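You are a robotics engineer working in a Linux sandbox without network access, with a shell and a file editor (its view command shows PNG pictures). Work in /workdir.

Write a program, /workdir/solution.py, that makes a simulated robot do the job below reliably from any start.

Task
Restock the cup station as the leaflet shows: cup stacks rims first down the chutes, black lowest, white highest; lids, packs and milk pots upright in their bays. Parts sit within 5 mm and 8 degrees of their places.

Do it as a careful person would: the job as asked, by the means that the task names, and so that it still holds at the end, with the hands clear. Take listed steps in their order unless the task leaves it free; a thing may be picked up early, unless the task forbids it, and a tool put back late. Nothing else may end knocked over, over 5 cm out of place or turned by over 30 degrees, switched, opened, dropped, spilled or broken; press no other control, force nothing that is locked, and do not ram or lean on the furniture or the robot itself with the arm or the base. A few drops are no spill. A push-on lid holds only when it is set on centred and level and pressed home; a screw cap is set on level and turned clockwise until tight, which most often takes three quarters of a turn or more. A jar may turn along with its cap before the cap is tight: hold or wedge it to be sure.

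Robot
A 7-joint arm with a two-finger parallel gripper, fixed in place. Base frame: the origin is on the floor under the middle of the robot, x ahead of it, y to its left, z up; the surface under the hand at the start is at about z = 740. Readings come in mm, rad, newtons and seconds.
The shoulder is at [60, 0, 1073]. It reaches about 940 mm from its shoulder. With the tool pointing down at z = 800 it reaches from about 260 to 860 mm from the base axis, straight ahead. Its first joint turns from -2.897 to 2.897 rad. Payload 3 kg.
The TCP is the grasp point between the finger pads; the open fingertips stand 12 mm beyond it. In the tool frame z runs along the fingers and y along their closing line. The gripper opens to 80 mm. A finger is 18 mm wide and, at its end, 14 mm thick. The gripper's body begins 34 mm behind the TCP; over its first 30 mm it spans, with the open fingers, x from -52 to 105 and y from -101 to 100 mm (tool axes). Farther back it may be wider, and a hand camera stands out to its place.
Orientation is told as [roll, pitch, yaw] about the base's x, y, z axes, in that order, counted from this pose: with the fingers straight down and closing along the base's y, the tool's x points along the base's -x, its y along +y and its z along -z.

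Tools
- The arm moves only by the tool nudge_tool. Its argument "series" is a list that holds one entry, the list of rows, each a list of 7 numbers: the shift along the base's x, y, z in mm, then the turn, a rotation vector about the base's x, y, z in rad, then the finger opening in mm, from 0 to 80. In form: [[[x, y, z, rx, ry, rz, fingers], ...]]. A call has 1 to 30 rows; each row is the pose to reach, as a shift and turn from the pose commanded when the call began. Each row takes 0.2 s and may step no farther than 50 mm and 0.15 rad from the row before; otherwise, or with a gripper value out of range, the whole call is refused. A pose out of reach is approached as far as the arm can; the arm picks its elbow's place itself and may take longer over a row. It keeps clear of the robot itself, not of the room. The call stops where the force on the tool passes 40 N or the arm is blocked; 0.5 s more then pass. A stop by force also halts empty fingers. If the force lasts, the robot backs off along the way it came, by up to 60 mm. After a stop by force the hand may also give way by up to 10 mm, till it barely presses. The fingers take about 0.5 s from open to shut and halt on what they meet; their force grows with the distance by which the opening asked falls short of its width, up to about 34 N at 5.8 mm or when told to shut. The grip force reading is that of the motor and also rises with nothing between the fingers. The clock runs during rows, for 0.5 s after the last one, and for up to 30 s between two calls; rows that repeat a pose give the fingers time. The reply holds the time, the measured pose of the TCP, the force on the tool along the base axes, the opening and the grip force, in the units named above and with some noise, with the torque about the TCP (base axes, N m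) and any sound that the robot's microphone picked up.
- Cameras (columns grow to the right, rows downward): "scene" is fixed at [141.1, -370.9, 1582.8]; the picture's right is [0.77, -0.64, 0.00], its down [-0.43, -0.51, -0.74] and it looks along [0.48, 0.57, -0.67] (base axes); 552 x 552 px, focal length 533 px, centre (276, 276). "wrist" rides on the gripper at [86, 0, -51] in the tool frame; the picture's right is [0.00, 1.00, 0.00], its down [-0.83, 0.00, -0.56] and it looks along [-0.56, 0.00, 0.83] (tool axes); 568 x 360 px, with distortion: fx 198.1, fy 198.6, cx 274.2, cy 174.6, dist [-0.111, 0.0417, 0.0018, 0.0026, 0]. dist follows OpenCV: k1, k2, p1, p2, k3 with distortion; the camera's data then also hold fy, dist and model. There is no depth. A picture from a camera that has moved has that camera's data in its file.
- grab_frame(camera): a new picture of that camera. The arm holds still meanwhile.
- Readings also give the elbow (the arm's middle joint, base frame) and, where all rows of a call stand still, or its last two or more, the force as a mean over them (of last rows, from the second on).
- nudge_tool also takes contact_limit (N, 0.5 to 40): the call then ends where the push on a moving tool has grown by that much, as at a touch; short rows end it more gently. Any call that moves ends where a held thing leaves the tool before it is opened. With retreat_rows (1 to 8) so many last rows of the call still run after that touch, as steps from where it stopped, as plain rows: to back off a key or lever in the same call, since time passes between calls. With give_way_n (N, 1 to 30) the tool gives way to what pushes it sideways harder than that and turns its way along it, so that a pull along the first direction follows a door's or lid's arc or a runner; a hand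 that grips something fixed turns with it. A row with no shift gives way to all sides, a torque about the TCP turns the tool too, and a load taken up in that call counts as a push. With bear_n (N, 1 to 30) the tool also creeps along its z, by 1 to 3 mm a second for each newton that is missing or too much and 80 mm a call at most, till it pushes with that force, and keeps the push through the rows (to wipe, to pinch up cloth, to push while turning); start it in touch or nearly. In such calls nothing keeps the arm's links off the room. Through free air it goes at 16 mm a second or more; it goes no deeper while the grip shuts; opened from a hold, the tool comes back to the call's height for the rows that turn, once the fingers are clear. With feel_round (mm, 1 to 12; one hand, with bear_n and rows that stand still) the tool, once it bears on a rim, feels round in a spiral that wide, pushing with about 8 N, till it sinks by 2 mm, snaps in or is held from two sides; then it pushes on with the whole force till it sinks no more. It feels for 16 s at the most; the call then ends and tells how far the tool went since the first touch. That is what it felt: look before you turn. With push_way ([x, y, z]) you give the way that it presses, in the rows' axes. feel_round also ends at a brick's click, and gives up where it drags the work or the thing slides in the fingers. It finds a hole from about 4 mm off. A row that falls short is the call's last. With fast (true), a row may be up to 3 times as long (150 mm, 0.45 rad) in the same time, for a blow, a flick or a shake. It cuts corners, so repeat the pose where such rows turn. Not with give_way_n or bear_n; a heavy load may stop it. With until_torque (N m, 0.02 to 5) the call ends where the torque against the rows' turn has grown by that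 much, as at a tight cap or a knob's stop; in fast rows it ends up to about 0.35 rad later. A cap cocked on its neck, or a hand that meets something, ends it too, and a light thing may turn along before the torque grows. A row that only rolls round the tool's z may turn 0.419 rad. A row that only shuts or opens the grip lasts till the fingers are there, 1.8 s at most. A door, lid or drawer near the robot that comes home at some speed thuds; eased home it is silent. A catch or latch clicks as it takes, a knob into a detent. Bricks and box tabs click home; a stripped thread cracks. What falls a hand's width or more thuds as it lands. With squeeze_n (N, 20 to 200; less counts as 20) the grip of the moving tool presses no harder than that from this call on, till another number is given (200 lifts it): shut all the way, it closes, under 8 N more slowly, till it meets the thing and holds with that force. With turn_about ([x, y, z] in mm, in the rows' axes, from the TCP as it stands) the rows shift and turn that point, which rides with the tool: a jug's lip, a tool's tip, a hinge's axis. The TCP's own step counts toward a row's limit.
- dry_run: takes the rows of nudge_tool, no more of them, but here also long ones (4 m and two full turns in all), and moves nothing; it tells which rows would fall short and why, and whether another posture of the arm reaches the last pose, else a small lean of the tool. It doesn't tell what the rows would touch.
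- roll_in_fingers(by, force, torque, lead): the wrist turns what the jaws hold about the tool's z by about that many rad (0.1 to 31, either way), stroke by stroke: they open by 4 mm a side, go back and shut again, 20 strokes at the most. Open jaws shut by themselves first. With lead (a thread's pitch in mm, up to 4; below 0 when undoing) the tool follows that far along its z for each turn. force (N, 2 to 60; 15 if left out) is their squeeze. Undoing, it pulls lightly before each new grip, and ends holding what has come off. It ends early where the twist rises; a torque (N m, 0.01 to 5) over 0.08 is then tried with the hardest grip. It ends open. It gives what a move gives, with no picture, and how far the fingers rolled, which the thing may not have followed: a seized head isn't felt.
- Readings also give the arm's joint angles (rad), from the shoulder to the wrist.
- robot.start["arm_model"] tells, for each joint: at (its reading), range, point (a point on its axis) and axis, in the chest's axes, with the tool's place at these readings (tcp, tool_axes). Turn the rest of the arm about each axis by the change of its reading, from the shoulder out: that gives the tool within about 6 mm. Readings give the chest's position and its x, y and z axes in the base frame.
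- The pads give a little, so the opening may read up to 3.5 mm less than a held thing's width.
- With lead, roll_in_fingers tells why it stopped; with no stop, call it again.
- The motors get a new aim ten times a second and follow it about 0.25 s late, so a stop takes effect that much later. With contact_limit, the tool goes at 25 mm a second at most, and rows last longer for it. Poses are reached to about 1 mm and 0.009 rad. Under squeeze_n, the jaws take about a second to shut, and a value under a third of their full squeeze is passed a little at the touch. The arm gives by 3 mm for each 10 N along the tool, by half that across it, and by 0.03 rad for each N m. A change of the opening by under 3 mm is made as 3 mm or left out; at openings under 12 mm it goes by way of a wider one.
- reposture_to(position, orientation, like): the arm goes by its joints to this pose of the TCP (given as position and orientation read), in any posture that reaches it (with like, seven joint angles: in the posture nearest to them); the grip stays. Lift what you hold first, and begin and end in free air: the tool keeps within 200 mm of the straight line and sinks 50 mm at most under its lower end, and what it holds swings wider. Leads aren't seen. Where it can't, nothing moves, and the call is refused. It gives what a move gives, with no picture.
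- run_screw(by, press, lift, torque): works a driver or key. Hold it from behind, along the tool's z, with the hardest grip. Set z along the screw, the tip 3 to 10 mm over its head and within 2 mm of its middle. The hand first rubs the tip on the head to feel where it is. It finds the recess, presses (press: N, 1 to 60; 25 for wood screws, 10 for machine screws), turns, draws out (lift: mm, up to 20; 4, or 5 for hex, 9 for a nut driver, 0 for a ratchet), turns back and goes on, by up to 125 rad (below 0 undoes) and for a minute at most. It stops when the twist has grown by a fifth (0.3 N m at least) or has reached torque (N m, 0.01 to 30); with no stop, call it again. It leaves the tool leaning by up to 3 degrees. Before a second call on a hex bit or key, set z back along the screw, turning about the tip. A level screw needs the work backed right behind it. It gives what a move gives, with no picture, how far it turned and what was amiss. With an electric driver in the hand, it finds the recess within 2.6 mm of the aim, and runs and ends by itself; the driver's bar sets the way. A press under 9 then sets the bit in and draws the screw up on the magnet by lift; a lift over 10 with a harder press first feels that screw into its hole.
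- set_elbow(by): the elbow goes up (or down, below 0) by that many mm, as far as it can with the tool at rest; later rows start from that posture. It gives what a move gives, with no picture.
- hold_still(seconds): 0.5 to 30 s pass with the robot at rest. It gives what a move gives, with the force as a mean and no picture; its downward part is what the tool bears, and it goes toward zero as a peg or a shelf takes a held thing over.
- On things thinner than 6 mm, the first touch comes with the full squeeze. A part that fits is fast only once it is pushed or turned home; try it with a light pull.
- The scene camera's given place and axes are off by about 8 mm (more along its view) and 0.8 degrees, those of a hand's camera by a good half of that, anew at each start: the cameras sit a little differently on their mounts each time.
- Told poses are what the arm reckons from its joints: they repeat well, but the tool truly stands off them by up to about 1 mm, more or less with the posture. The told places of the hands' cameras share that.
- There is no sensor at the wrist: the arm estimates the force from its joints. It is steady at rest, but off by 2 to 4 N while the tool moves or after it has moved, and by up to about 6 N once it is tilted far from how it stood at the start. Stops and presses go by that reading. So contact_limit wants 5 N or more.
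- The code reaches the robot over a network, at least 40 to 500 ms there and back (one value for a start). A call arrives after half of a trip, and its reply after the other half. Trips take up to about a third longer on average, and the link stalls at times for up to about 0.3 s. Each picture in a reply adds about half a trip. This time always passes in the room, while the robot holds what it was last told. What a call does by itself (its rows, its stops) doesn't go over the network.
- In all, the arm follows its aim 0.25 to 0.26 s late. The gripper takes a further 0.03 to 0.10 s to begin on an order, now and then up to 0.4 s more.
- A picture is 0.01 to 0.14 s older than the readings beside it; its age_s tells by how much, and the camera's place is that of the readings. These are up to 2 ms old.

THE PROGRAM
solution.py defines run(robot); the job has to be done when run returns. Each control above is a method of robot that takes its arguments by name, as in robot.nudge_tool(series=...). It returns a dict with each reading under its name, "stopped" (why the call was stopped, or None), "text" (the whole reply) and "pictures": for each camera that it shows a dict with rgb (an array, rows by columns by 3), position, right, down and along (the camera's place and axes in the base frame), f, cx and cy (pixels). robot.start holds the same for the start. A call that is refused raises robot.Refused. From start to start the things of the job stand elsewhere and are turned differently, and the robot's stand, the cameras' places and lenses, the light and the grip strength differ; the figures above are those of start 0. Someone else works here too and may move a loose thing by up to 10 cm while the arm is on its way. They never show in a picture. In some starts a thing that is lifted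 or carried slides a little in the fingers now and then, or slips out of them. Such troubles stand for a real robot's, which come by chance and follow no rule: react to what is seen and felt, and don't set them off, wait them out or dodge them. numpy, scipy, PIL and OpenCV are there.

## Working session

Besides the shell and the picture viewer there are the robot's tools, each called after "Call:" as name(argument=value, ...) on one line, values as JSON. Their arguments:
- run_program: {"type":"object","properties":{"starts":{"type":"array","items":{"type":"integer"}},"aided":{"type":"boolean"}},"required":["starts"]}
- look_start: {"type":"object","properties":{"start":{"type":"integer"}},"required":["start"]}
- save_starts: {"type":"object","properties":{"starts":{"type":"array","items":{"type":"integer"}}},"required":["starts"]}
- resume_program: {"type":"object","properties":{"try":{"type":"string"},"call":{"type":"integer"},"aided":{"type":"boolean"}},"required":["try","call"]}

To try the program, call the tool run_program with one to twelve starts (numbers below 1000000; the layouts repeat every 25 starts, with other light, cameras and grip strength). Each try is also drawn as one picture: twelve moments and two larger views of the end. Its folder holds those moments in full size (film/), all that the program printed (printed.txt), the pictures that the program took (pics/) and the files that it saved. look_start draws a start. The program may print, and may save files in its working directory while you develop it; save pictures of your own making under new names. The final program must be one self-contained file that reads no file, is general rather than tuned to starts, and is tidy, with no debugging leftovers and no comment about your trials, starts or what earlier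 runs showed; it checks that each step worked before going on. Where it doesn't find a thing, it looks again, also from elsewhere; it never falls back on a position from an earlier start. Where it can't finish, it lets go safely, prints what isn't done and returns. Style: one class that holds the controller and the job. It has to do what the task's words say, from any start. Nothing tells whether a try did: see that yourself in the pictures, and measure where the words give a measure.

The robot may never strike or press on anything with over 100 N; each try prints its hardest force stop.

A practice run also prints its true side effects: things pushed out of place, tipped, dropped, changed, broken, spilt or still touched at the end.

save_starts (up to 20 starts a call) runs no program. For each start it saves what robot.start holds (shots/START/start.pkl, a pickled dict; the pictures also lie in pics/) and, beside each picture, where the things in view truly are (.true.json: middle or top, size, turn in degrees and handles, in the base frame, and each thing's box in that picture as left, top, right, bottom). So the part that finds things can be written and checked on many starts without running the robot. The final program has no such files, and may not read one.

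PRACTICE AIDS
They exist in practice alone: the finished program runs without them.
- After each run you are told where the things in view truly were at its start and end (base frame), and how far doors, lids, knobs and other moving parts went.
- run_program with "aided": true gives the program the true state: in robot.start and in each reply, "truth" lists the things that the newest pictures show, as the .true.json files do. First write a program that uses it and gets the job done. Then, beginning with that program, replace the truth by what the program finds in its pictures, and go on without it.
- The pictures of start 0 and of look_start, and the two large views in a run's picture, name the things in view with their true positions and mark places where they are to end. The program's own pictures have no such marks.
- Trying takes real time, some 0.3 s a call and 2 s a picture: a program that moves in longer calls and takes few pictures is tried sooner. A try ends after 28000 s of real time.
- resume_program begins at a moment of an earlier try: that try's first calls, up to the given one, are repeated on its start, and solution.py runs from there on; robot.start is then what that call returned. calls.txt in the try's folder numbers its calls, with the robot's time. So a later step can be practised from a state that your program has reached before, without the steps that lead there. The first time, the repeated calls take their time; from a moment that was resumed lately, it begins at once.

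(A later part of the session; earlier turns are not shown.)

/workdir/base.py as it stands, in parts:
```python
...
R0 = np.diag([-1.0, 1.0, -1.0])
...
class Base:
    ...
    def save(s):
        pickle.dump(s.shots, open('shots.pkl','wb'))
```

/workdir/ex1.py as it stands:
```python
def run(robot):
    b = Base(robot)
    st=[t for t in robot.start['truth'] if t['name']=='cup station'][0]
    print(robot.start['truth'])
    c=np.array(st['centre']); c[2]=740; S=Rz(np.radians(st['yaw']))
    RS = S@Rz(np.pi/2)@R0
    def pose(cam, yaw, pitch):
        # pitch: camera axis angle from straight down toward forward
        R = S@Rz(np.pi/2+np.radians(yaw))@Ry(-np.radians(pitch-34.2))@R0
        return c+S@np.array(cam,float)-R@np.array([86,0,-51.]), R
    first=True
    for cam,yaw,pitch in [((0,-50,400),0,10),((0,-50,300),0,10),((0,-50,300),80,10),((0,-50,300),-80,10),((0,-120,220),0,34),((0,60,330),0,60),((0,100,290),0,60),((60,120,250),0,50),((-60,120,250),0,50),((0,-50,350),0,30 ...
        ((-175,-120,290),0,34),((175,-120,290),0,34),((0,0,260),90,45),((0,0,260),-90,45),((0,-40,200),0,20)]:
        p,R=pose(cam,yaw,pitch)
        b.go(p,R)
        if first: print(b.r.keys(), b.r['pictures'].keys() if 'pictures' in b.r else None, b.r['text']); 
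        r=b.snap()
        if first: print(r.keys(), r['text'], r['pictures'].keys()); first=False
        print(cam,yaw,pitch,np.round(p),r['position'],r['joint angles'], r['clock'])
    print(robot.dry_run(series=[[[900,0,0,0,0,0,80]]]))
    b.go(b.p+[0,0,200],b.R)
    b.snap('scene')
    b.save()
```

Call:
run_program(starts=[0], aided=true)

```text
start 0: the program crashed; ended at 2 s after 2 calls; force stops 0; side effects: none; picture: runs/004_start0/film.png
truly, at the start (base frame, mm): cup station middle [562.0, 296.0, 837.0], turned -90.0 degrees; black espresso cup stack middle [595.0, 575.0, 808.0], turned -99.0 degrees; brown espresso cup stack middle [680.0, 666.0, 808.0], turned -77.0 degrees; white espresso cup stack middle [414.0, 668.0, 808.0], turned 77.0 degrees; black espresso cup stack middle [716.0, 583.0, 808.0], turned 82.0 degrees; brown espresso cup stack middle [393.0, 444.0, 808.0], turned -60.0 degrees; white espresso cup stack middle [593.0, 699.0, 808.0], turned -90.0 degrees; black espresso lid stack middle [573.0, -75.0, 763.0], turned -31.0 degrees; white espresso lid stack middle [472.0, 15.0, 763.0], turned -101.0 degrees; black espresso lid stack middle [375.0, 83.0, 763.0], turned -112.0 degrees; stirrer pack middle [656.0, 6.0, 789.0], turned -145.0 degrees; stirrer pack middle [559.0, 15.0, 789.0], turned -136.0 degrees; sugar pack middle [788.0, -9.0, 789.0], turned -32.0 degrees; sugar pack middle [720.0, -90.0, 789.0], turned -39.0 degrees; coffee pack middle [715.0, -197.0, 789.0], turned -161.0 degrees; coffee pack middle [730.0, 170.0, 790.0], turned 42.0 degrees
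truly, at the end (base frame, mm): cup station middle [562.0, 296.0, 837.0], turned -90.0 degrees; black espresso cup stack middle [595.0, 575.0, 808.0], turned -99.0 degrees; brown espresso cup stack middle [680.0, 666.0, 808.0], turned -77.0 degrees; white espresso cup stack middle [414.0, 668.0, 808.0], turned 77.0 degrees; black espresso cup stack middle [716.0, 583.0, 808.0], turned 82.0 degrees; brown espresso cup stack middle [393.0, 444.0, 808.0], turned -60.0 degrees; white espresso cup stack middle [593.0, 699.0, 808.0], turned -90.0 degrees; black espresso lid stack middle [573.0, -75.0, 763.0], turned -31.0 degrees; white espresso lid stack middle [472.0, 15.0, 763.0], turned -101.0 degrees; black espresso lid stack middle [375.0, 83.0, 763.0], turned -112.0 degrees; stirrer pack middle [656.0, 6.0, 789.0], turned -145.0 degrees; stirrer pack middle [559.0, 15.0, 789.0], turned -136.0 degrees; sugar pack middle [788.0, -9.0, 789.0], turned -32.0 degrees; sugar pack middle [720.0, -90.0, 789.0], turned -39.0 degrees; coffee pack middle [715.0, -197.0, 789.0], turned -161.0 degrees; coffee pack middle [730.0, 170.0, 790.0], turned 42.0 degrees
o lid stack', 'centre': [573.0, -75.0, 763.0], 'size': [61.0, 61.0, 46.0], 'yaw': -31.0, 'tilt': 0, 'foot_top_z': [740.0, 785.0]}, {'name': 'white espresso lid stack', 'centre': [472.0, 15.0, 763.0], 'size': [61.0, 61.0, 46.0], 'yaw': -101.0, 'tilt': 0, 'foot_top_z': [740.0, 785.0]}, {'name': 'black espresso lid stack', 'centre': [375.0, 83.0, 763.0], 'size': [61.0, 61.0, 46.0], 'yaw': -112.0, 'tilt': 0, 'foot_top_z': [740.0, 785.0]}, {'name': 'stirrer pack', 'centre': [656.0, 6.0, 789.0], 'size': [29.0, 44.0, 99.0], 'yaw': -145.0, 'tilt': 0, 'foot_top_z': [740.0, 839.0]}, {'name': 'stirrer pack', 'centre': [559.0, 15.0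, 789.0], 'size': [29.0, 44.0, 99.0], 'yaw': -136.0, 'tilt': 0, 'foot_top_z': [740.0, 839.0]}, {'name': 'sugar pack', 'centre': [788.0, -9.0, 789.0], 'size': [29.0, 44.0, 99.0], 'yaw': -32.0, 'tilt': 0, 'foot_top_z': [740.0, 839.0]}, {'name': 'sugar pack', 'centre': [720.0, -90.0, 789.0], 'size': [29.0, 44.0, 99.0], 'yaw': -39.0, 'tilt': 0, 'foot_top_z': [740.0, 839.0]}, {'name': 'coffee pack', 'centre': [715.0, -197.0, 789.0], 'size': [29.0, 44.0, 99.0], 'yaw': -161.0, 'tilt': 0, 'foot_top_z': [740.0, 839.0]}, {'name': 'coffee pack', 'centre': [730.0, 170.0, 790.0], 'size': [29.0, 44.0, 99.0], 'yaw': 42.0, 'tilt': 0, 'foot_top_z': [740.0, 839.0]}]
dict_keys(['stopped', 'text', 'clock', 'position', 'orientation', 'wrist_force', 'torque', 'grip_width', 'grip_force', 'joint angles', 'elbow', "joints allow a turn about the tool's z of", 'chest position', 'chest axes', 'truth', 'pictures']) dict_keys([]) clock: 2.0
position: [569.6, 295.3, 1058.5]
orientation: [0.003, 0.424, 0.002]
wrist_force: [-0.3, 0.0, -0.2]
torque: [-0.04, 0.06, 0.03]
grip_width: 80.0
grip_force: 0.0
joint angles: [0.707, 0.393, -0.3, 1.545, 0.279, 1.616, 0.363]
elbow: [223.0, 107.0, 1334.8]
joints allow a turn about the tool's z of: [1.745, -4.189]
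chest position: [0.1, 0.0, 1073.0]
chest axes: [[1.0, -0.0001, 0.0], [0.0001, 1.0, 0.0], [0.0, 0.0, 1.0]]
dict_keys(['stopped', 'text', 'taken', 'truth', 'pictures']) taken dict_keys(['wrist'])
Traceback (most recent call last):
  File "solution.py", line 50, in run
    print(cam,yaw,pitch,np.round(p),r['position'],r['joint angles'], r['clock'])
                                    ~^^^^^^^^^^^^
KeyError: 'position'
```

```bash
cd /workdir && sed -i "s/r\['position'\],r\['joint angles'\], r\['clock'\])/b.r['position'],b.r['joint angles'], b.r['clock'])/; s/    print(robot.start\['truth'\])//" ex1.py && cat base.py ex1.py > solution.py
```

```text
(no output)
```

Call:
run_program(starts=[0], aided=true)

```text
start 0: the program ran to its end; ended at 39 s after 33 calls; force stops 0; side effects: none; picture: runs/005_start0/film.png
truly, at the start (base frame, mm): cup station middle [562.0, 296.0, 837.0], turned -90.0 degrees; black espresso cup stack middle [595.0, 575.0, 808.0], turned -99.0 degrees; brown espresso cup stack middle [680.0, 666.0, 808.0], turned -77.0 degrees; white espresso cup stack middle [414.0, 668.0, 808.0], turned 77.0 degrees; black espresso cup stack middle [716.0, 583.0, 808.0], turned 82.0 degrees; brown espresso cup stack middle [393.0, 444.0, 808.0], turned -60.0 degrees; white espresso cup stack middle [593.0, 699.0, 808.0], turned -90.0 degrees; black espresso lid stack middle [573.0, -75.0, 763.0], turned -31.0 degrees; white espresso lid stack middle [472.0, 15.0, 763.0], turned -101.0 degrees; black espresso lid stack middle [375.0, 83.0, 763.0], turned -112.0 degrees; stirrer pack middle [656.0, 6.0, 789.0], turned -145.0 degrees; stirrer pack middle [559.0, 15.0, 789.0], turned -136.0 degrees; sugar pack middle [788.0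, -9.0, 789.0], turned -32.0 degrees; sugar pack middle [720.0, -90.0, 789.0], turned -39.0 degrees; coffee pack middle [715.0, -197.0, 789.0], turned -161.0 degrees; coffee pack middle [730.0, 170.0, 790.0], turned 42.0 degrees
truly, at the end (base frame, mm): cup station middle [562.0, 296.0, 837.0], turned -90.0 degrees; black espresso cup stack middle [595.0, 575.0, 808.0], turned -99.0 degrees; brown espresso cup stack middle [680.0, 666.0, 808.0], turned -77.0 degrees; white espresso cup stack middle [414.0, 668.0, 808.0], turned 77.0 degrees; black espresso cup stack middle [716.0, 583.0, 808.0], turned 82.0 degrees; brown espresso cup stack middle [393.0, 444.0, 808.0], turned -60.0 degrees; white espresso cup stack middle [593.0, 699.0, 808.0], turned -90.0 degrees; black espresso lid stack middle [573.0, -75.0, 763.0], turned -31.0 degrees; white espresso lid stack middle [472.0, 15.0, 763.0], turned -101.0 degrees; black espresso lid stack middle [375.0, 83.0, 763.0], turned -112.0 degrees; stirrer pack middle [656.0, 6.0, 789.0], turned -145.0 degrees; stirrer pack middle [559.0, 15.0, 789.0], turned -136.0 degrees; sugar pack middle [788.0, -9.0, 789.0], turned -32.0 degrees; sugar pack middle [720.0, -90.0, 789.0], turned -39.0 degrees; coffee pack middle [715.0, -197.0, 789.0], turned -161.0 degrees; coffee pack middle [730.0, 170.0, 790.0], turned 42.0 degrees
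shoulder); short by 895.0 mm and 0.0 rad; no clear posture reaches the last pose from here)', 'truth': [{'name': 'cup station', 'centre': [562.0, 296.0, 837.0], 'size': [420.0, 222.0, 194.0], 'yaw': -90.0, 'tilt': 0, 'foot_top_z': [740.0, 934.0]}, {'name': 'black espresso cup stack', 'centre': [595.0, 575.0, 808.0], 'size': [56.0, 56.0, 136.0], 'yaw': -99.0, 'tilt': 0, 'foot_top_z': [740.0, 875.0]}, {'name': 'brown espresso cup stack', 'centre': [680.0, 666.0, 808.0], 'size': [56.0, 56.0, 136.0], 'yaw': -77.0, 'tilt': 0, 'foot_top_z': [740.0, 875.0]}, {'name': 'white espresso cup stack', 'centre': [414.0, 668.0, 808.0], 'size': [56.0, 56.0, 136.0], 'yaw': 77.0, 'tilt': 0, 'foot_top_z': [740.0, 875.0]}, {'name': 'black espresso cup stack', 'centre': [716.0, 583.0, 808.0], 'size': [56.0, 56.0, 136.0], 'yaw': 82.0, 'tilt': 0, 'foot_top_z': [740.0, 875.0]}, {'name': 'brown espresso cup stack', 'centre': [393.0, 444.0, 808.0], 'size': [56.0, 56.0, 136.0], 'yaw': -60.0, 'tilt': 0, 'foot_top_z': [740.0, 875.0]}, {'name': 'white espresso cup stack', 'centre': [593.0, 699.0, 808.0], 'size': [56.0, 56.0, 136.0], 'yaw': -90.0, 'tilt': 0, 'foot_top_z': [740.0, 875.0]}, {'name': 'black espresso lid stack', 'centre': [573.0, -75.0, 763.0], 'size': [61.0, 61.0, 46.0], 'yaw': -31.0, 'tilt': 0, 'foot_top_z': [740.0, 785.0]}, {'name': 'white espresso lid stack', 'centre': [472.0, 15.0, 763.0], 'size': [61.0, 61.0, 46.0], 'yaw': -101.0, 'tilt': 0, 'foot_top_z': [740.0, 785.0]}, {'name': 'black espresso lid stack', 'centre': [375.0, 83.0, 763.0], 'size': [61.0, 61.0, 46.0], 'yaw': -112.0, 'tilt': 0, 'foot_top_z': [740.0, 785.0]}, {'name': 'stirrer pack', 'centre': [656.0, 6.0, 789.0], 'size': [29.0, 44.0, 99.0], 'yaw': -145.0, 'tilt': 0, 'foot_top_z': [740.0, 839.0]}, {'name': 'stirrer pack',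 'centre': [559.0, 15.0, 789.0], 'size': [29.0, 44.0, 99.0], 'yaw': -136.0, 'tilt': 0, 'foot_top_z': [740.0, 839.0]}, {'name': 'sugar pack', 'centre': [788.0, -9.0, 789.0], 'size': [29.0, 44.0, 99.0], 'yaw': -32.0, 'tilt': 0, 'foot_top_z': [740.0, 839.0]}, {'name': 'sugar pack', 'centre': [720.0, -90.0, 789.0], 'size': [29.0, 44.0, 99.0], 'yaw': -39.0, 'tilt': 0, 'foot_top_z': [740.0, 839.0]}, {'name': 'coffee pack', 'centre': [715.0, -197.0, 789.0], 'size': [29.0, 44.0, 99.0], 'yaw': -161.0, 'tilt': 0, 'foot_top_z': [740.0, 839.0]}, {'name': 'coffee pack', 'centre': [730.0, 170.0, 790.0], 'size': [29.0, 44.0, 99.0], 'yaw': 42.0, 'tilt': 0, 'foot_top_z': [740.0, 839.0]}], 'pictures': {}}
```

```bash
cd /workdir; ls runs/005_start0 runs/005_start0/pics | head -60; cut -c1-400 runs/005_start0/printed.txt | tail -18; cat > mont.py <<'EOF'
import sys,glob
from PIL import Image, ImageDraw
def mont(files,out,cols=3,scale=1,rot=False):
    ims=[Image.open(f).convert('RGB') for f in files]
    if rot: ims=[i.rotate(180) for i in ims]
    w=int(max(i.width for i in ims)*scale);h=int(max(i.height for i in ims)*scale)
    rows=(len(ims)+cols-1)//cols
    W=Image.new('RGB',(w*cols,h*rows))
    for k,i in enumerate(ims):
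        i=i.resize((int(i.width*scale),int(i.height*scale)),Image.LANCZOS)
        ImageDraw.Draw(i).text((3,3),files[k].split('/')[-1],fill=(255,255,0))
        W.paste(i,(w*(k%cols),h*(k//cols)))
    W.save(out)
if __name__=='__main__':
    mont(sys.argv[5:],sys.argv[1],int(sys.argv[2]),float(sys.argv[3]),int(sys.argv[4]))
EOF
python3 mont.py v/a.png 3 1 1 runs/005_start0/pics/*wrist.png
```

```text
runs/005_start0:
calls.txt
film
film.png
pics
printed.txt
shots.pkl
solution.py

runs/005_start0/pics:
000_scene.json
000_scene.png
000_wrist.json
000_wrist.png
002_wrist.json
002_wrist.png
004_wrist.json
004_wrist.png
007_wrist.json
007_wrist.png
010_wrist.json
010_wrist.png
012_wrist.json
012_wrist.png
014_wrist.json
014_wrist.png
017_wrist.json
017_wrist.png
019_wrist.json
019_wrist.png
021_wrist.json
021_wrist.png
024_wrist.json
024_wrist.png
026_wrist.json
026_wrist.png
028_wrist.json
028_wrist.png
031_wrist.json
031_wrist.png
034_wrist.json
034_wrist.png
036_wrist.json
036_wrist.png
039_scene.json
039_scene.png
(175, -120, 290) 0 34 [528. 121. 979.] [527.6, 120.8, 978.9] [0.625, -0.068, -0.372, 2.402, -0.03, 0.808, 0.278] 25.6
(0, 0, 260) 90 45 [562. 390. 966.] [562.3, 389.6, 965.8] [0.78, 0.332, -0.159, 1.939, 0.288, 0.787, -1.131] 28.9
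(0, 0, 260) -90 45 [562. 202. 966.] [561.7, 203.0, 966.0] [-0.86, 0.81, 1.484, 2.077, -0.997, 1.335, -3.639] 35.5
STOP clock: 37.5
position: [564.8, 210.7, 956.1]
orientation: [-0.03, -0.15, -1.409]
wrist_force: [-0.6, -0.8, 0.5]
torque: [0.08, 0.04, 0.09]
grip_width: 80.0
grip_force: 0.1
joint angles: [-0.812, 1.48, 1.747, 2.03, -1.457, 1.834, -3.646]
elbow: [334.8, -170.9, 1116.1]
out of reach, approached as far as the arm can: row 2 (row 2: joint 7 at its end (1 is at the shoulder); short by 7.0 mm and 0.087 rad)
joints allow a turn about the tool's z of: [5.76, 0.0]
chest position: [0.1, 0.0, 1073.0]
chest axes: [[1.0, 0.0001, -0.0001], [-0.0001, 1.0, 0.0], [0.0001, 0.0, 1.0]] wanted [592.86162341 296.         869.46185197]
(0, -40, 200) 0 20 [593. 296. 869.] [564.8, 210.7, 956.1] [-0.812, 1.48, 1.747, 2.03, -1.457, 1.834, -3.646] 37.5
{'stopped': None, 'text': 'would fall short: row 1 (row 1: joint 7 at its end (1 is at the shoulder); short by 895.0 mm and 0.0 rad; no clear posture reaches the last pose from here)', 'would fall short': 'row 1 (row 1: joint 7 at its end (1 is at the shoulder); short by 895.0 mm and 0.0 rad; no clear posture reaches the last pose from here)', 'truth': [{'name': 'cup station', 'centre': [562.0, 29
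```

View /workdir/v/a.png

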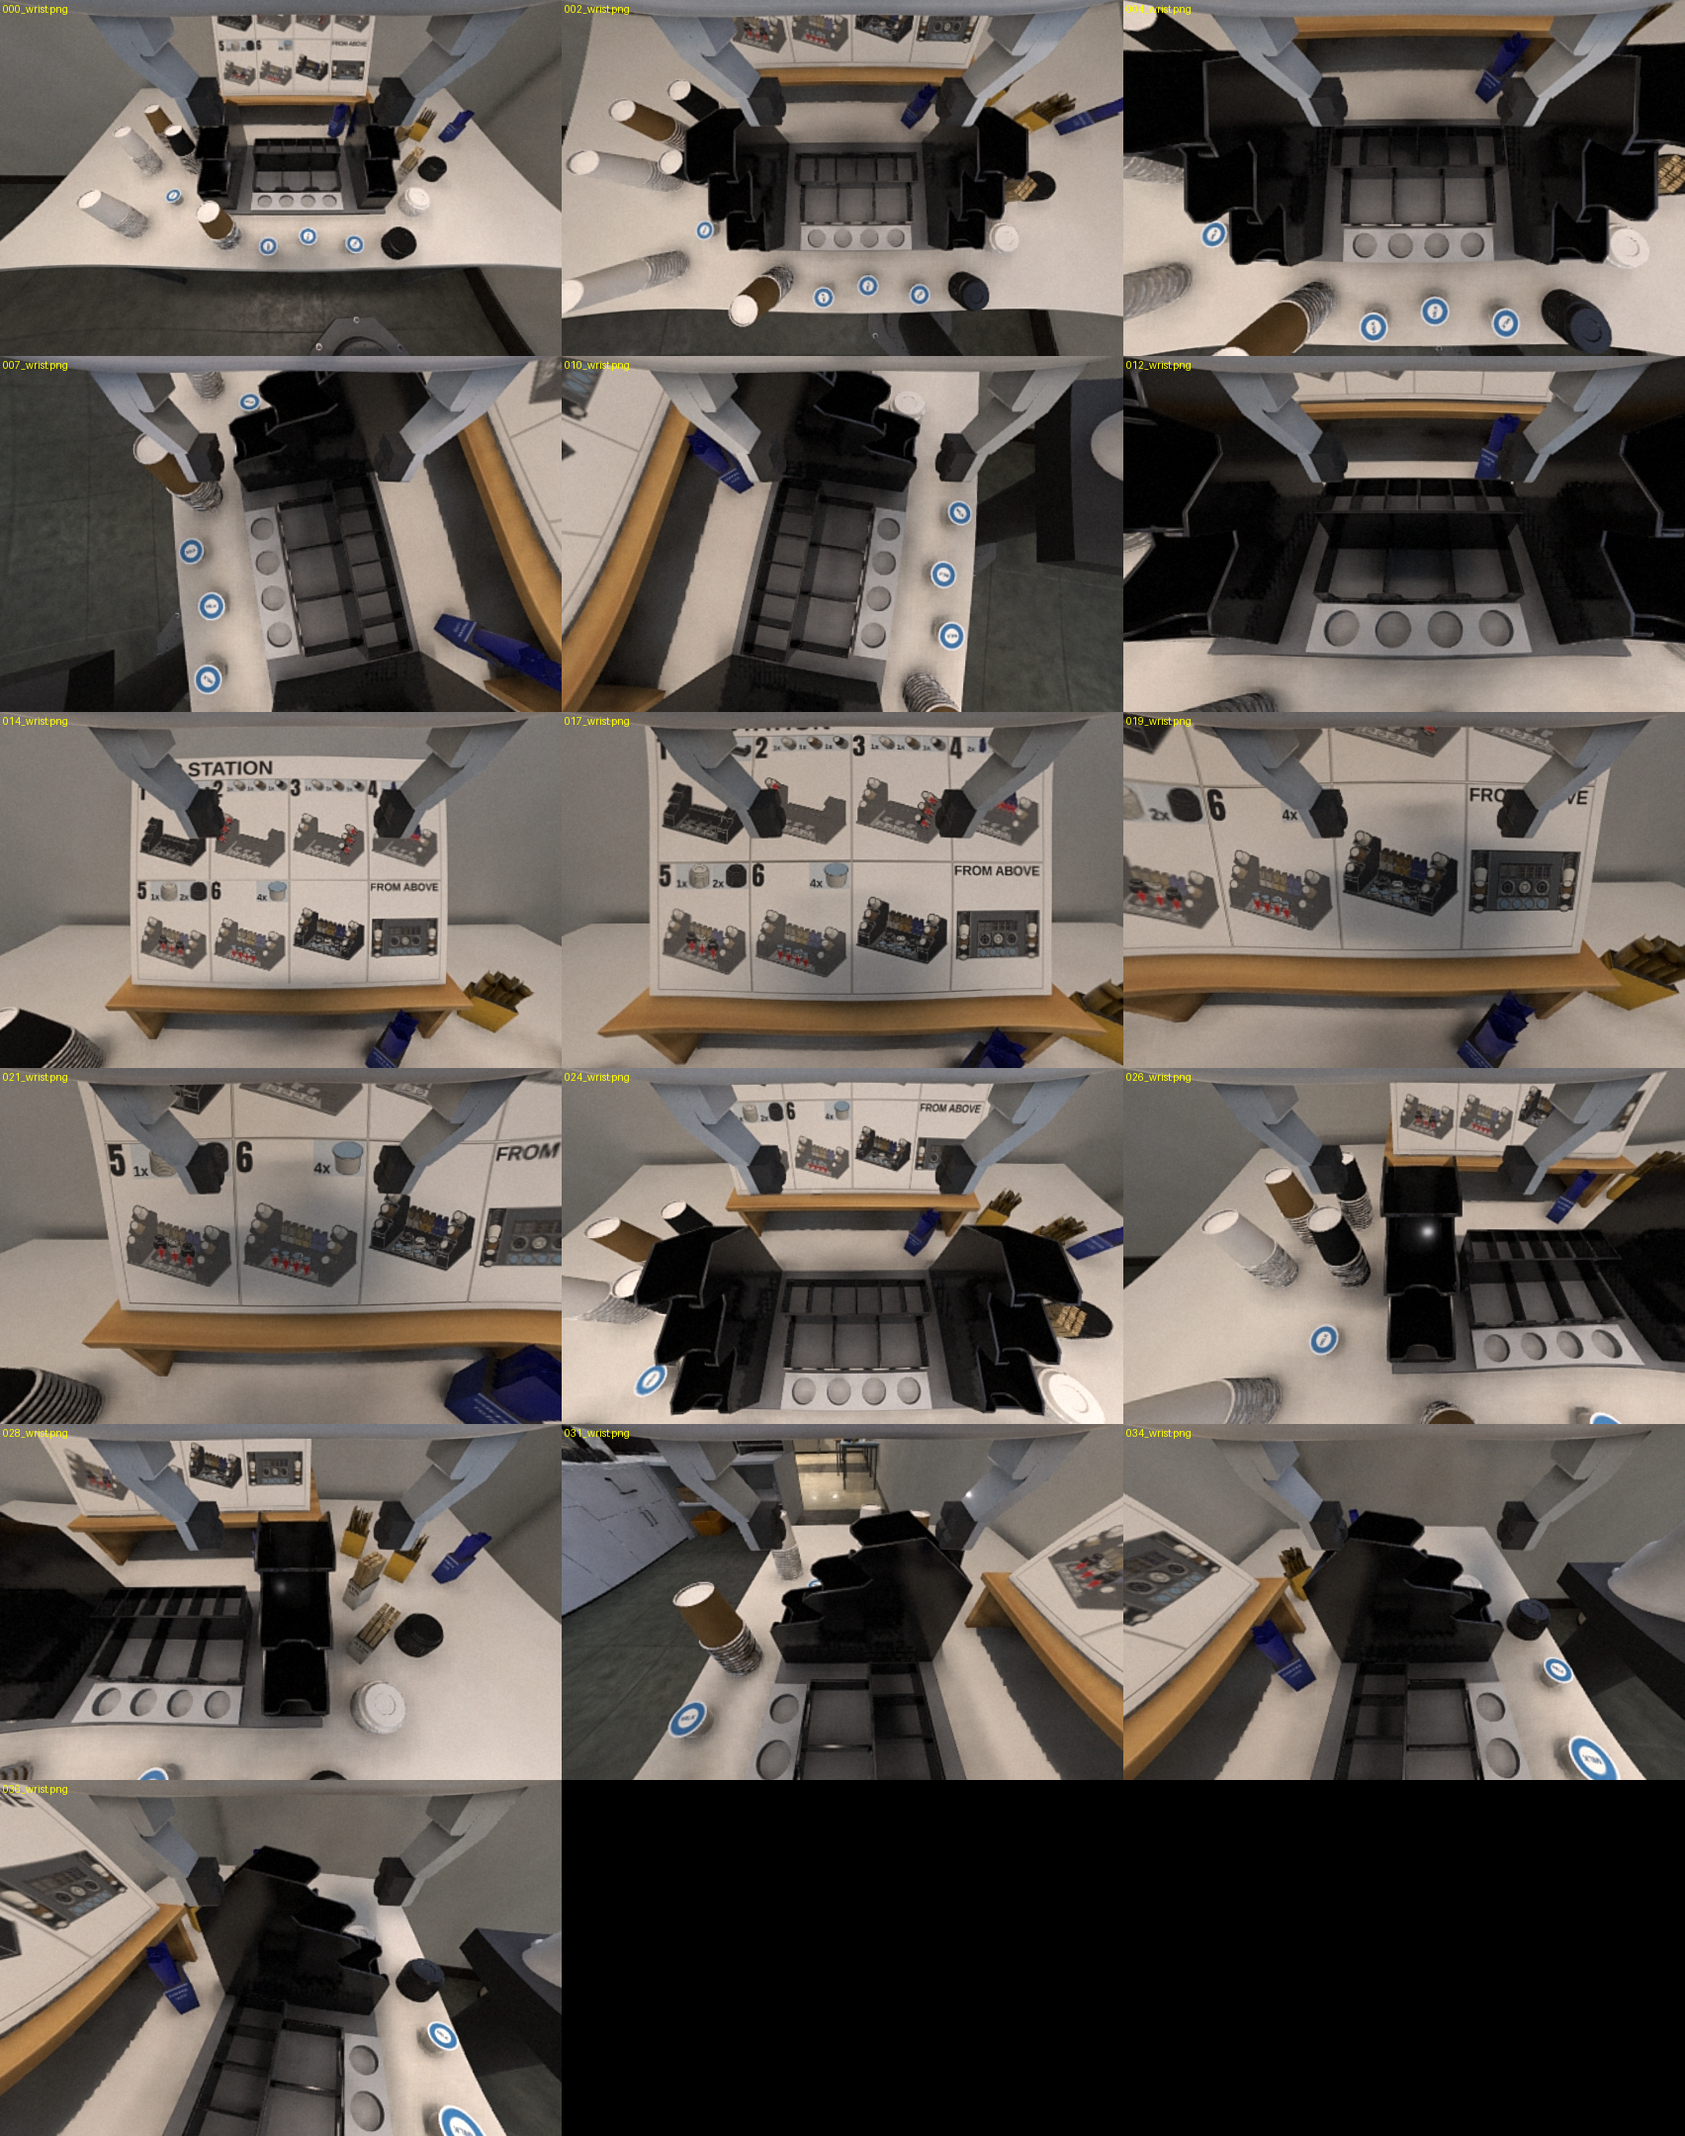

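```bash
cd /workdir && python3 -c "
from PIL import Image
a=Image.open('runs/005_start0/pics/019_wrist.png').rotate(180).crop((80,60,480,240)).resize((1600,720),Image.BICUBIC)
b=Image.open('runs/005_start0/pics/017_wrist.png').rotate(180).crop((80,10,500,290)).resize((1600,1066),Image.BICUBIC)
W=Image.new('RGB',(1600,1786));W.paste(a,(0,0));W.paste(b,(0,720));W=W.point(lambda v:min(255,int(v*1.4)));W.save('v/a.png')
"
```

```text
(no output)
```

View /workdir/v/a.png

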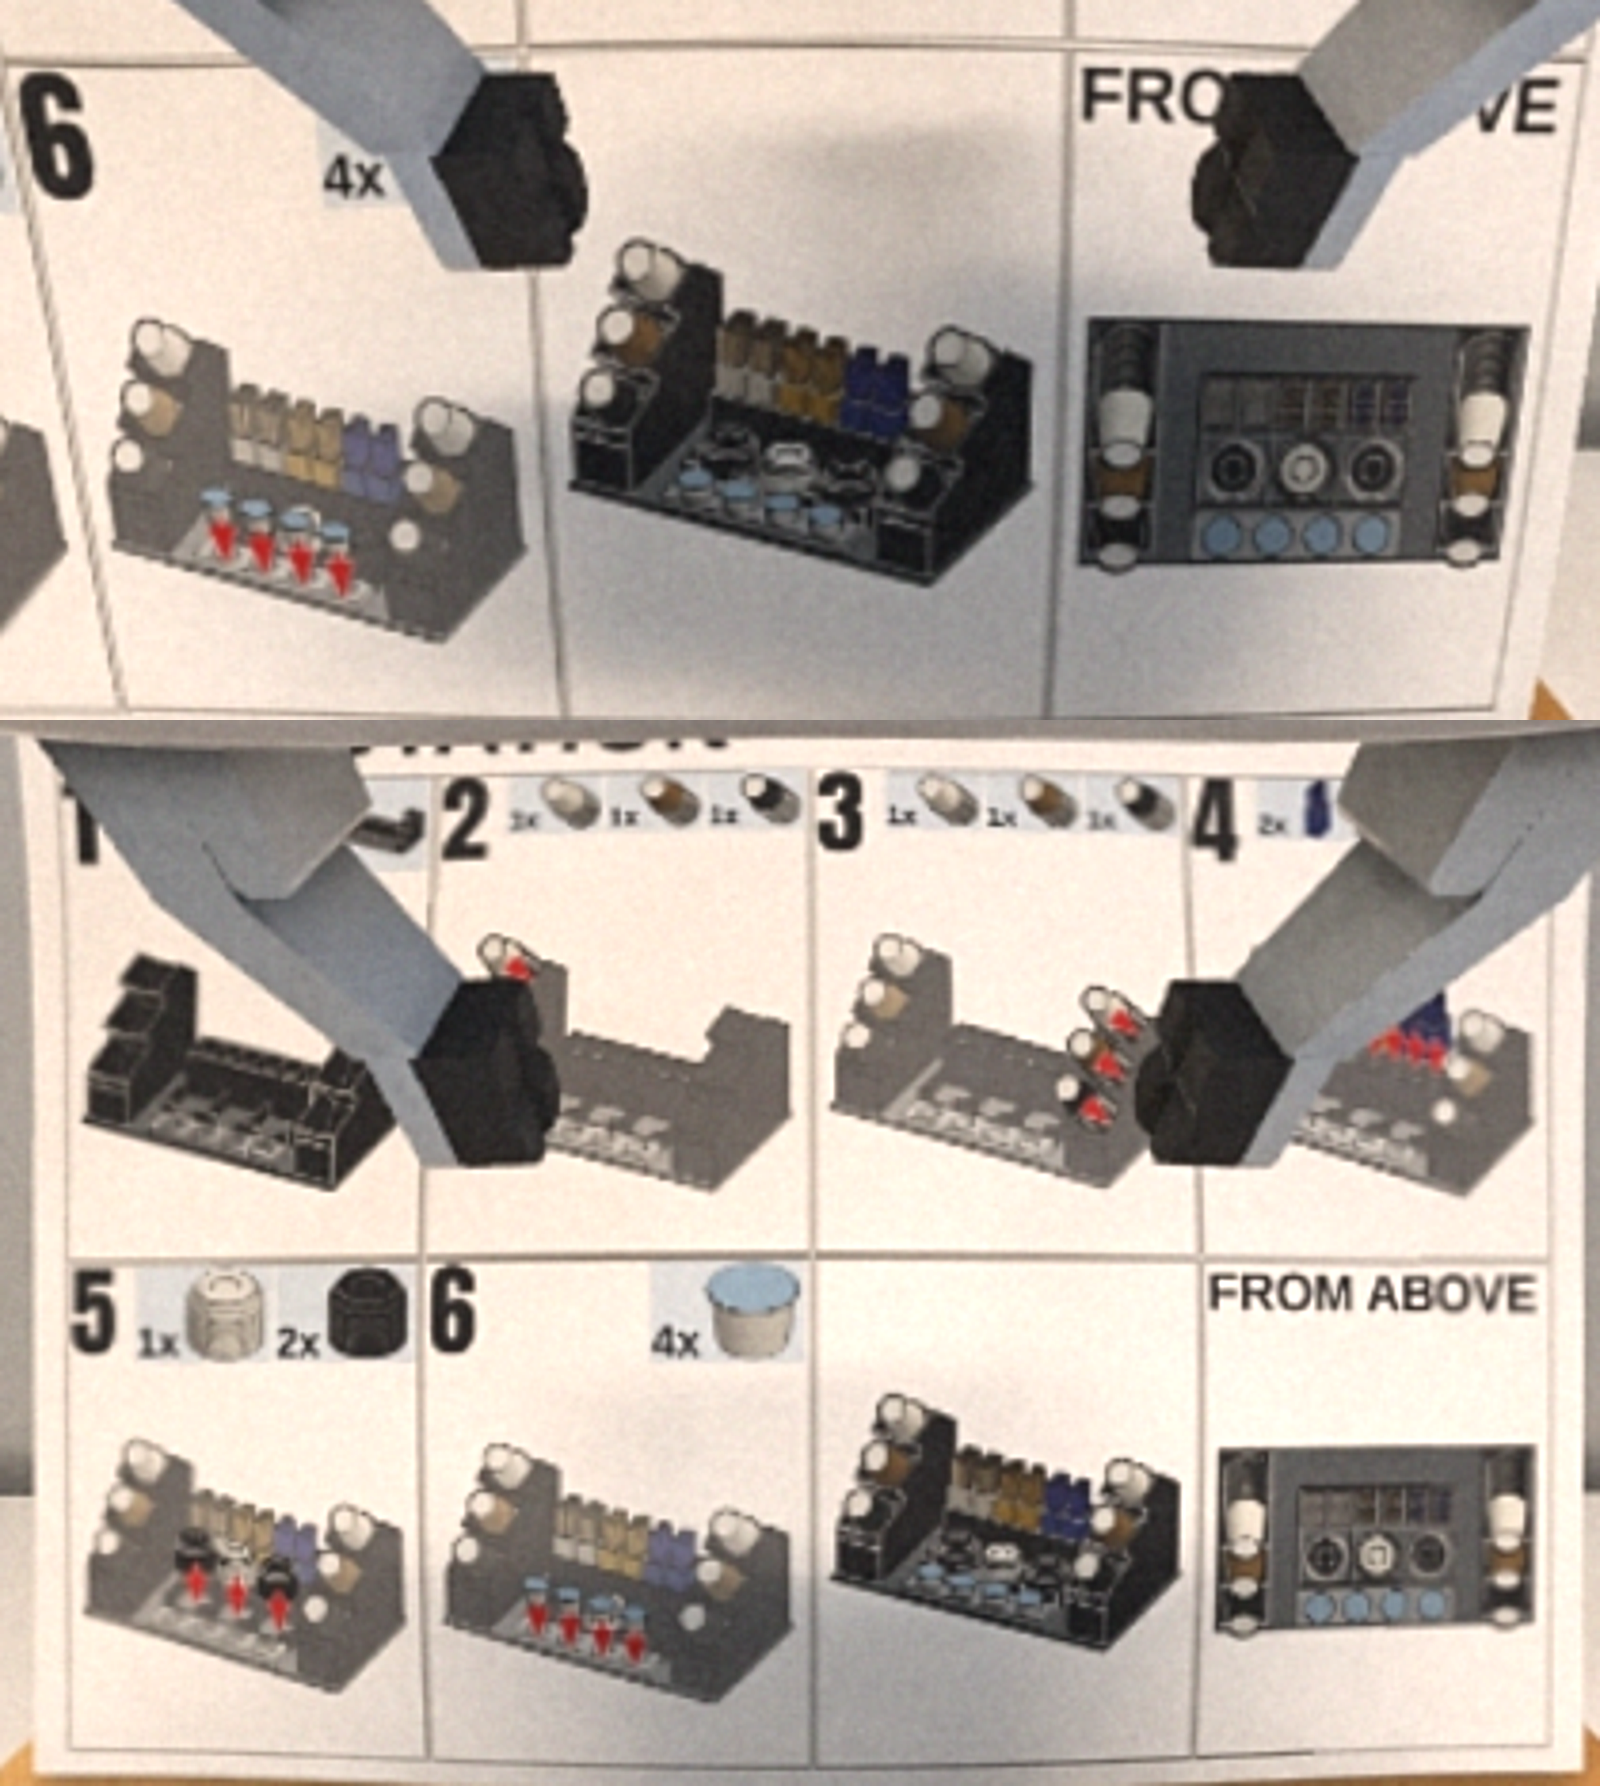

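```bash
cd /workdir && cat > tl.py <<'EOF'
import numpy as np, json, pickle, cv2, glob
from PIL import Image, ImageDraw
from scipy.spatial.transform import Rotation as Rot
def Rz(a): return Rot.from_rotvec([0,0,a]).as_matrix()
class Cam:
    def __init__(s,d,rgb=None):
        s.p=np.array(d['position'],float); R=np.array([d['right'],d['down'],d['along']],float).T
        u,_,vt=np.linalg.svd(R); s.R=u@vt
        s.f=d['f'];s.fy=d.get('fy',d['f']);s.cx=d['cx'];s.cy=d['cy'];s.dist=np.array(d.get('dist',[0]*5),float)
        s.rgb=d['rgb'] if rgb is None else rgb
        s.p0=s.p.copy();s.R0=s.R.copy()
    def corr(s,x):
        s.R=s.R0@Rot.from_rotvec(x[3:6]).as_matrix(); s.p=s.p0+s.R0@x[:3]; return s
    def proj(s,P):
        q=(np.asarray(P,float)-s.p)@s.R; z=np.maximum(q[...,2],1e-3); x=q[...,0]/z;y=q[...,1]/z
        k1,k2,p1,p2,k3=s.dist; r=x*x+y*y; g=1+r*(k1+r*(k2+r*k3))
        return np.stack([s.f*(x*g+2*p1*x*y+p2*(r+2*x*x))+s.cx, s.fy*(y*g+p1*(r+2*y*y)+2*p2*x*y)+s.cy],-1)
    def ray(s,uv):
        uv=np.asarray(uv,float); xd=(uv[...,0]-s.cx)/s.f; yd=(uv[...,1]-s.cy)/s.fy; x,y=xd.copy(),yd.copy()
        k1,k2,p1,p2,k3=s.dist
        for _ in range(25):
            r=x*x+y*y; g=1+r*(k1+r*(k2+r*k3))
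            x,y=(xd-2*p1*x*y-p2*(r+2*x*x))/g,(yd-p1*(r+2*y*y)-2*p2*x*y)/g
        d=np.stack([x,y,np.ones_like(x)],-1)@s.R.T; return d/np.linalg.norm(d,axis=-1,keepdims=True)
    def onz(s,uv,z):
        d=s.ray(uv); return s.p+d*((z-s.p[2])/d[...,2])[...,None]
    def plane(s,O,U,V,w,h,interp=cv2.INTER_CUBIC):
        i,j=np.meshgrid(np.arange(w),np.arange(h)); P=np.array(O)+i[...,None]*np.array(U)+j[...,None]*np.array(V)
        uv=s.proj(P).astype(np.float32); return cv2.remap(s.rgb,uv[...,0],uv[...,1],interp)
def load(f):
    return Cam(json.load(open(f[:-4]+'.json')),np.array(Image.open(f).convert('RGB')))
def tri(cams,uvs):
    A=np.zeros((3,3));b=np.zeros(3)
    for c,uv in zip(cams,uvs):
        d=c.ray(uv);M=np.eye(3)-np.outer(d,d);A+=M;b+=M@c.p
    return np.linalg.solve(A,b)
def truth(i):
    return json.load(open(f'shots/{i}/pics/000_scene.true.json'))['things']
def stframe(things):
    st=[x for x in things if 'station' in x['name']][0]; c=np.array(st['centre'],float);c[2]=740
    return c,Rz(np.radians(st['yaw']))
EOF
cat > t1.py <<'EOF'
from tl import *
a=load('runs/005_start0/pics/014_wrist.png'); b=load('shots/0/pics/000_scene.png')
c,S=stframe(truth(0))
w=np.array([(134,767-720),(453,767-720),(452,996-720),(133,996-720)],float); w=np.array([567,359])-w
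s=np.array([(741,207),(1125,381),(940,733),(623,510)])/2.5
for u,v in zip(w,s): print((tri([a,b],[u,v])-c)@S)
EOF
python3 t1.py
```

```text
[-215.33370258  372.38563849  363.51854264]
[211.3856323  361.51861923 368.33411258]
[208.57292013 210.95556738 111.09480621]
[-176.92448907  193.15843092  133.95959929]
```

```bash
cd /workdir && cat > t1.py <<'EOF'
from tl import *
ims=[]
for i in range(32):
    b=load(f'shots/{i}/pics/000_scene.png'); c,S=stframe(truth(i))
    V=-np.array([0,0.57,0.82])
    im=b.plane(c+S@np.array([-300,370+20,365+30]),S@np.array([1.5,0,0]),S@V*1.5,400,250)
    im=np.clip(im*(200/np.percentile(im,90)),0,255).astype(np.uint8)
    cv2.putText(im,str(i),(3,14),0,0.5,(255,0,0),1)
    ims.append(im)
Image.fromarray(np.vstack([np.hstack(ims[4*r:4*r+4]) for r in range(8)])).save('v/a.png')
EOF
python3 t1.py
```

```text
(no output)
```

View /workdir/v/a.png

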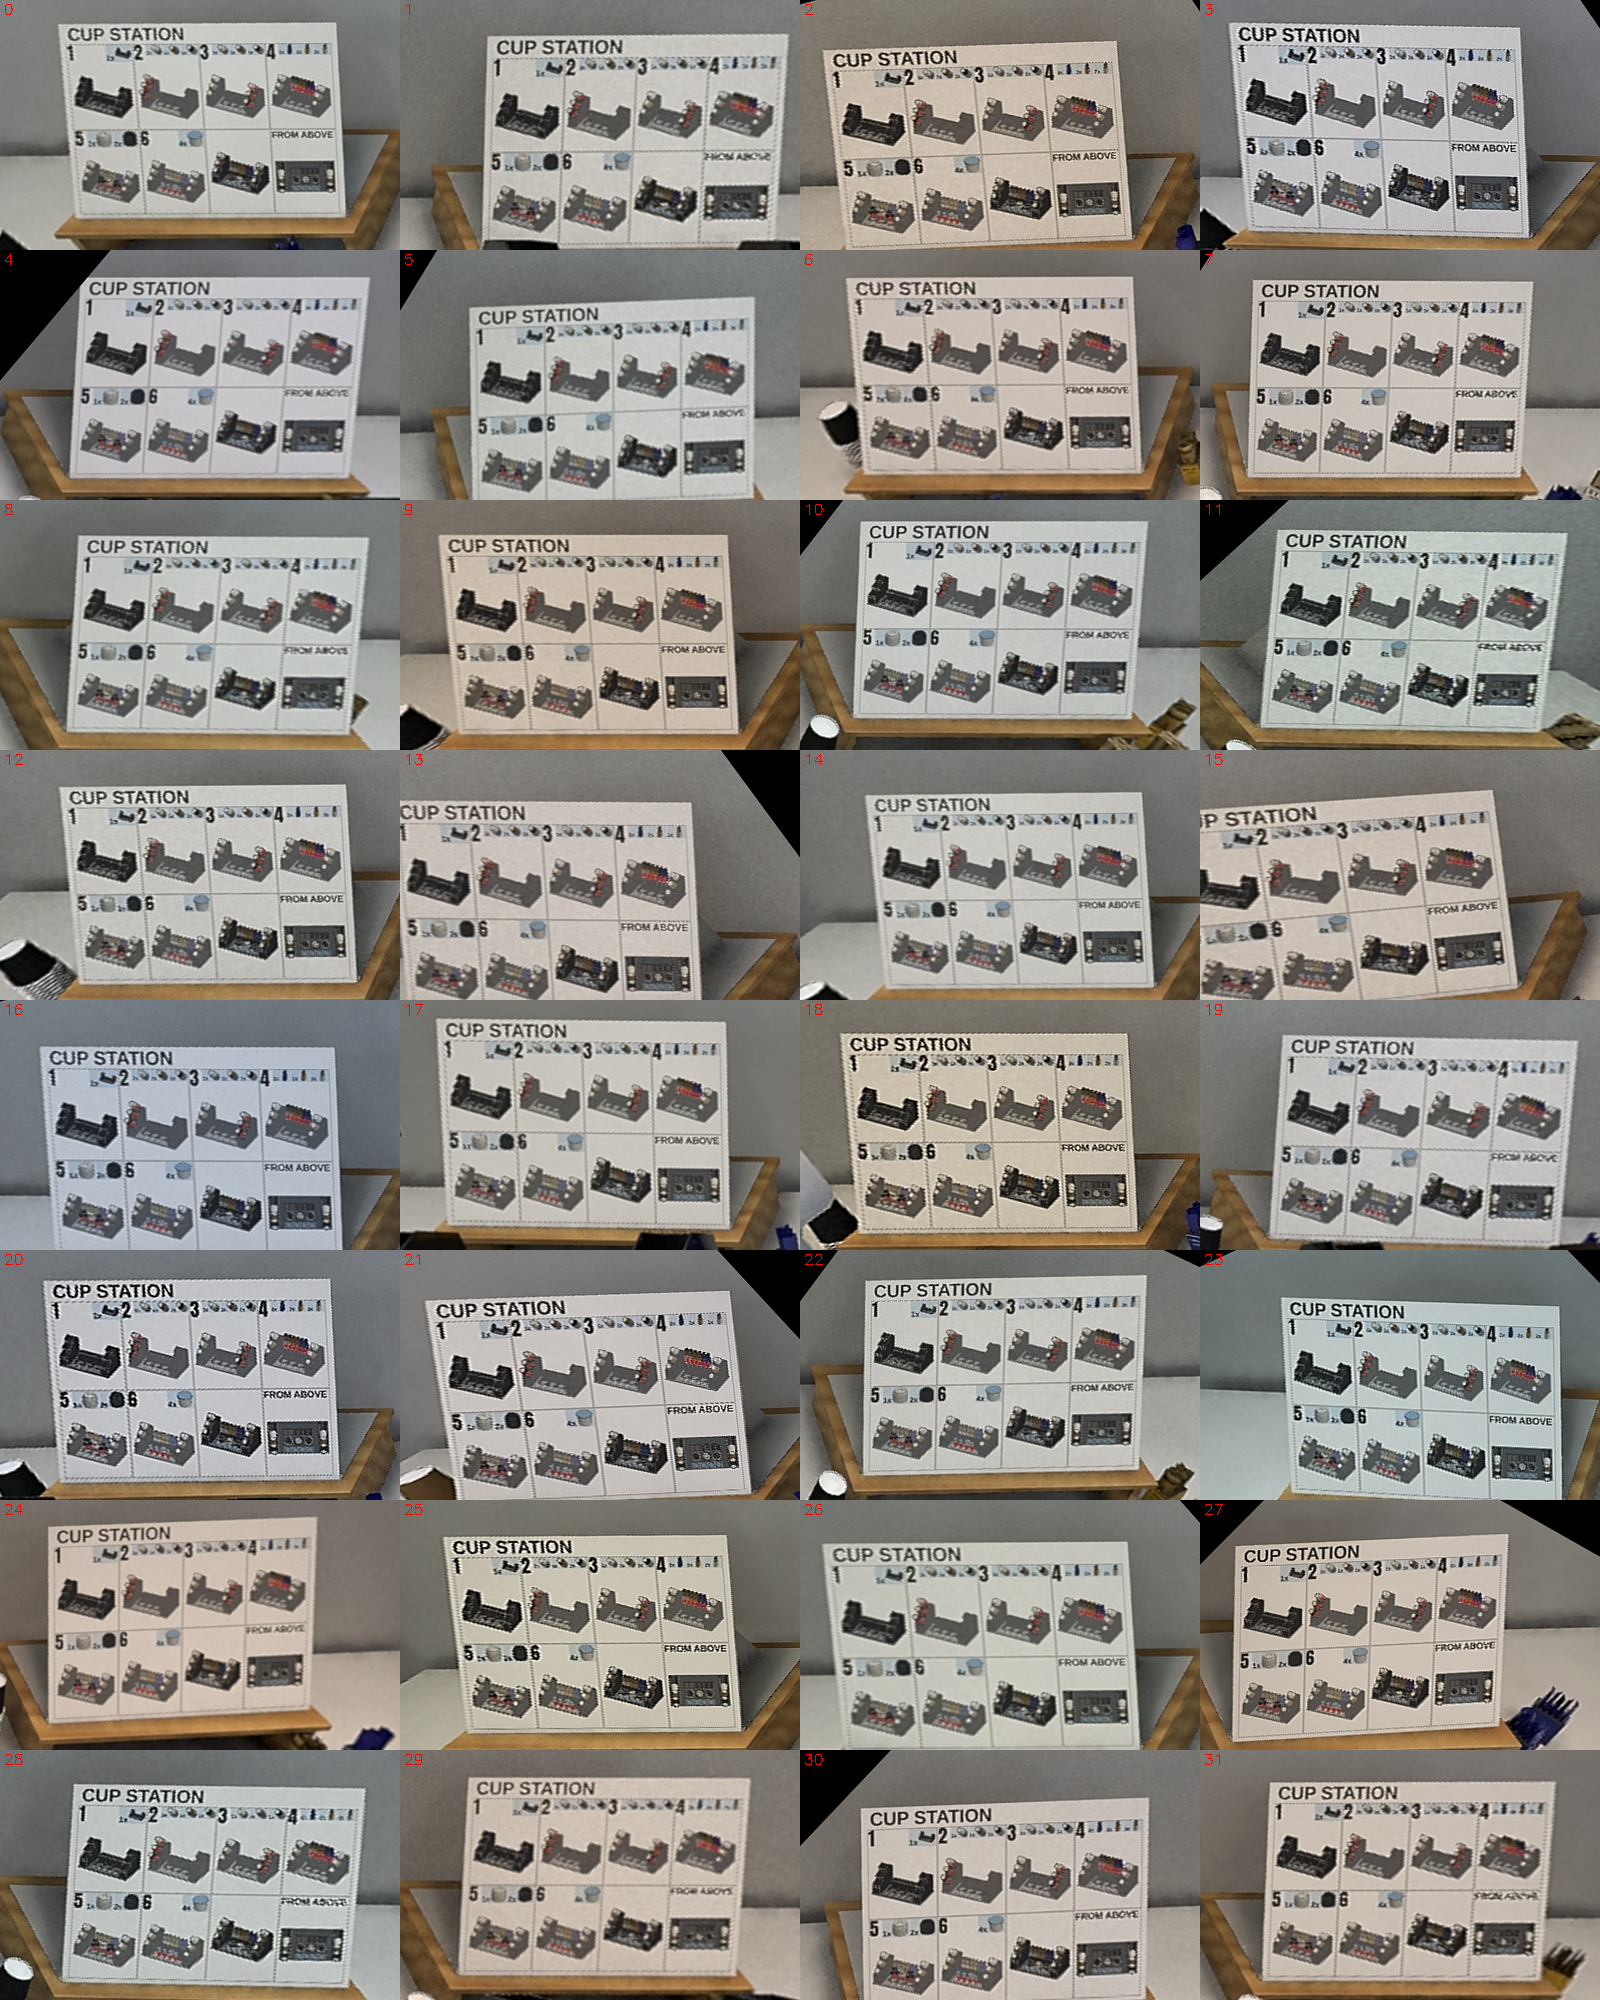

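```bash
cd /workdir && cat > t2.py <<'EOF'
from tl import *
from scipy.ndimage import map_coordinates, gaussian_filter
from scipy.optimize import least_squares
c,S=stframe(truth(0))
cams={n:load(f'runs/005_start0/pics/{n:03d}_wrist.png') for n in (0,2,4,7,10,12,24,26,28,31,34,36)}
def u(x,y,k): return np.array([567-(x-568*(k%3)),359-(y-360*(k//3))],float)
pots=[[u(833,301,1),u(1389,331,2),u(193,557,3),u(962,642,4)],[u(878,290,1),u(1451,315,2),u(213,613,3),u(954,581,4)],[u(930,298,1),u(1522,327,2),u(210,687,3),u(970,518,4)]]
for p in pots: print((tri([cams[k] for k in (2,4,7,10)],p)-c)@S)
wells=[[u(826,241,1),u(1379,248,2),u(265,535,3),u(883,642,4),u(1357,635,5)],[u(906,241,1),u(1490,247,2),u(282,642,3),u(898,535,4),u(1513,634,5)]]
for p in wells: print((tri([cams[k] for k in (2,4,7,10,12)],p)-c)@S)
EOF
python3 t2.py
```

```text
[ -50.09966621 -182.19150379   52.5642126 ]
[  24.1175338  -167.26246453   44.43391211]
[ 122.78289414 -194.31535123   21.44352189]
[-69.32721641 -88.93505325  24.97924268]
[ 78.87913614 -88.48366947  23.85948936]
```

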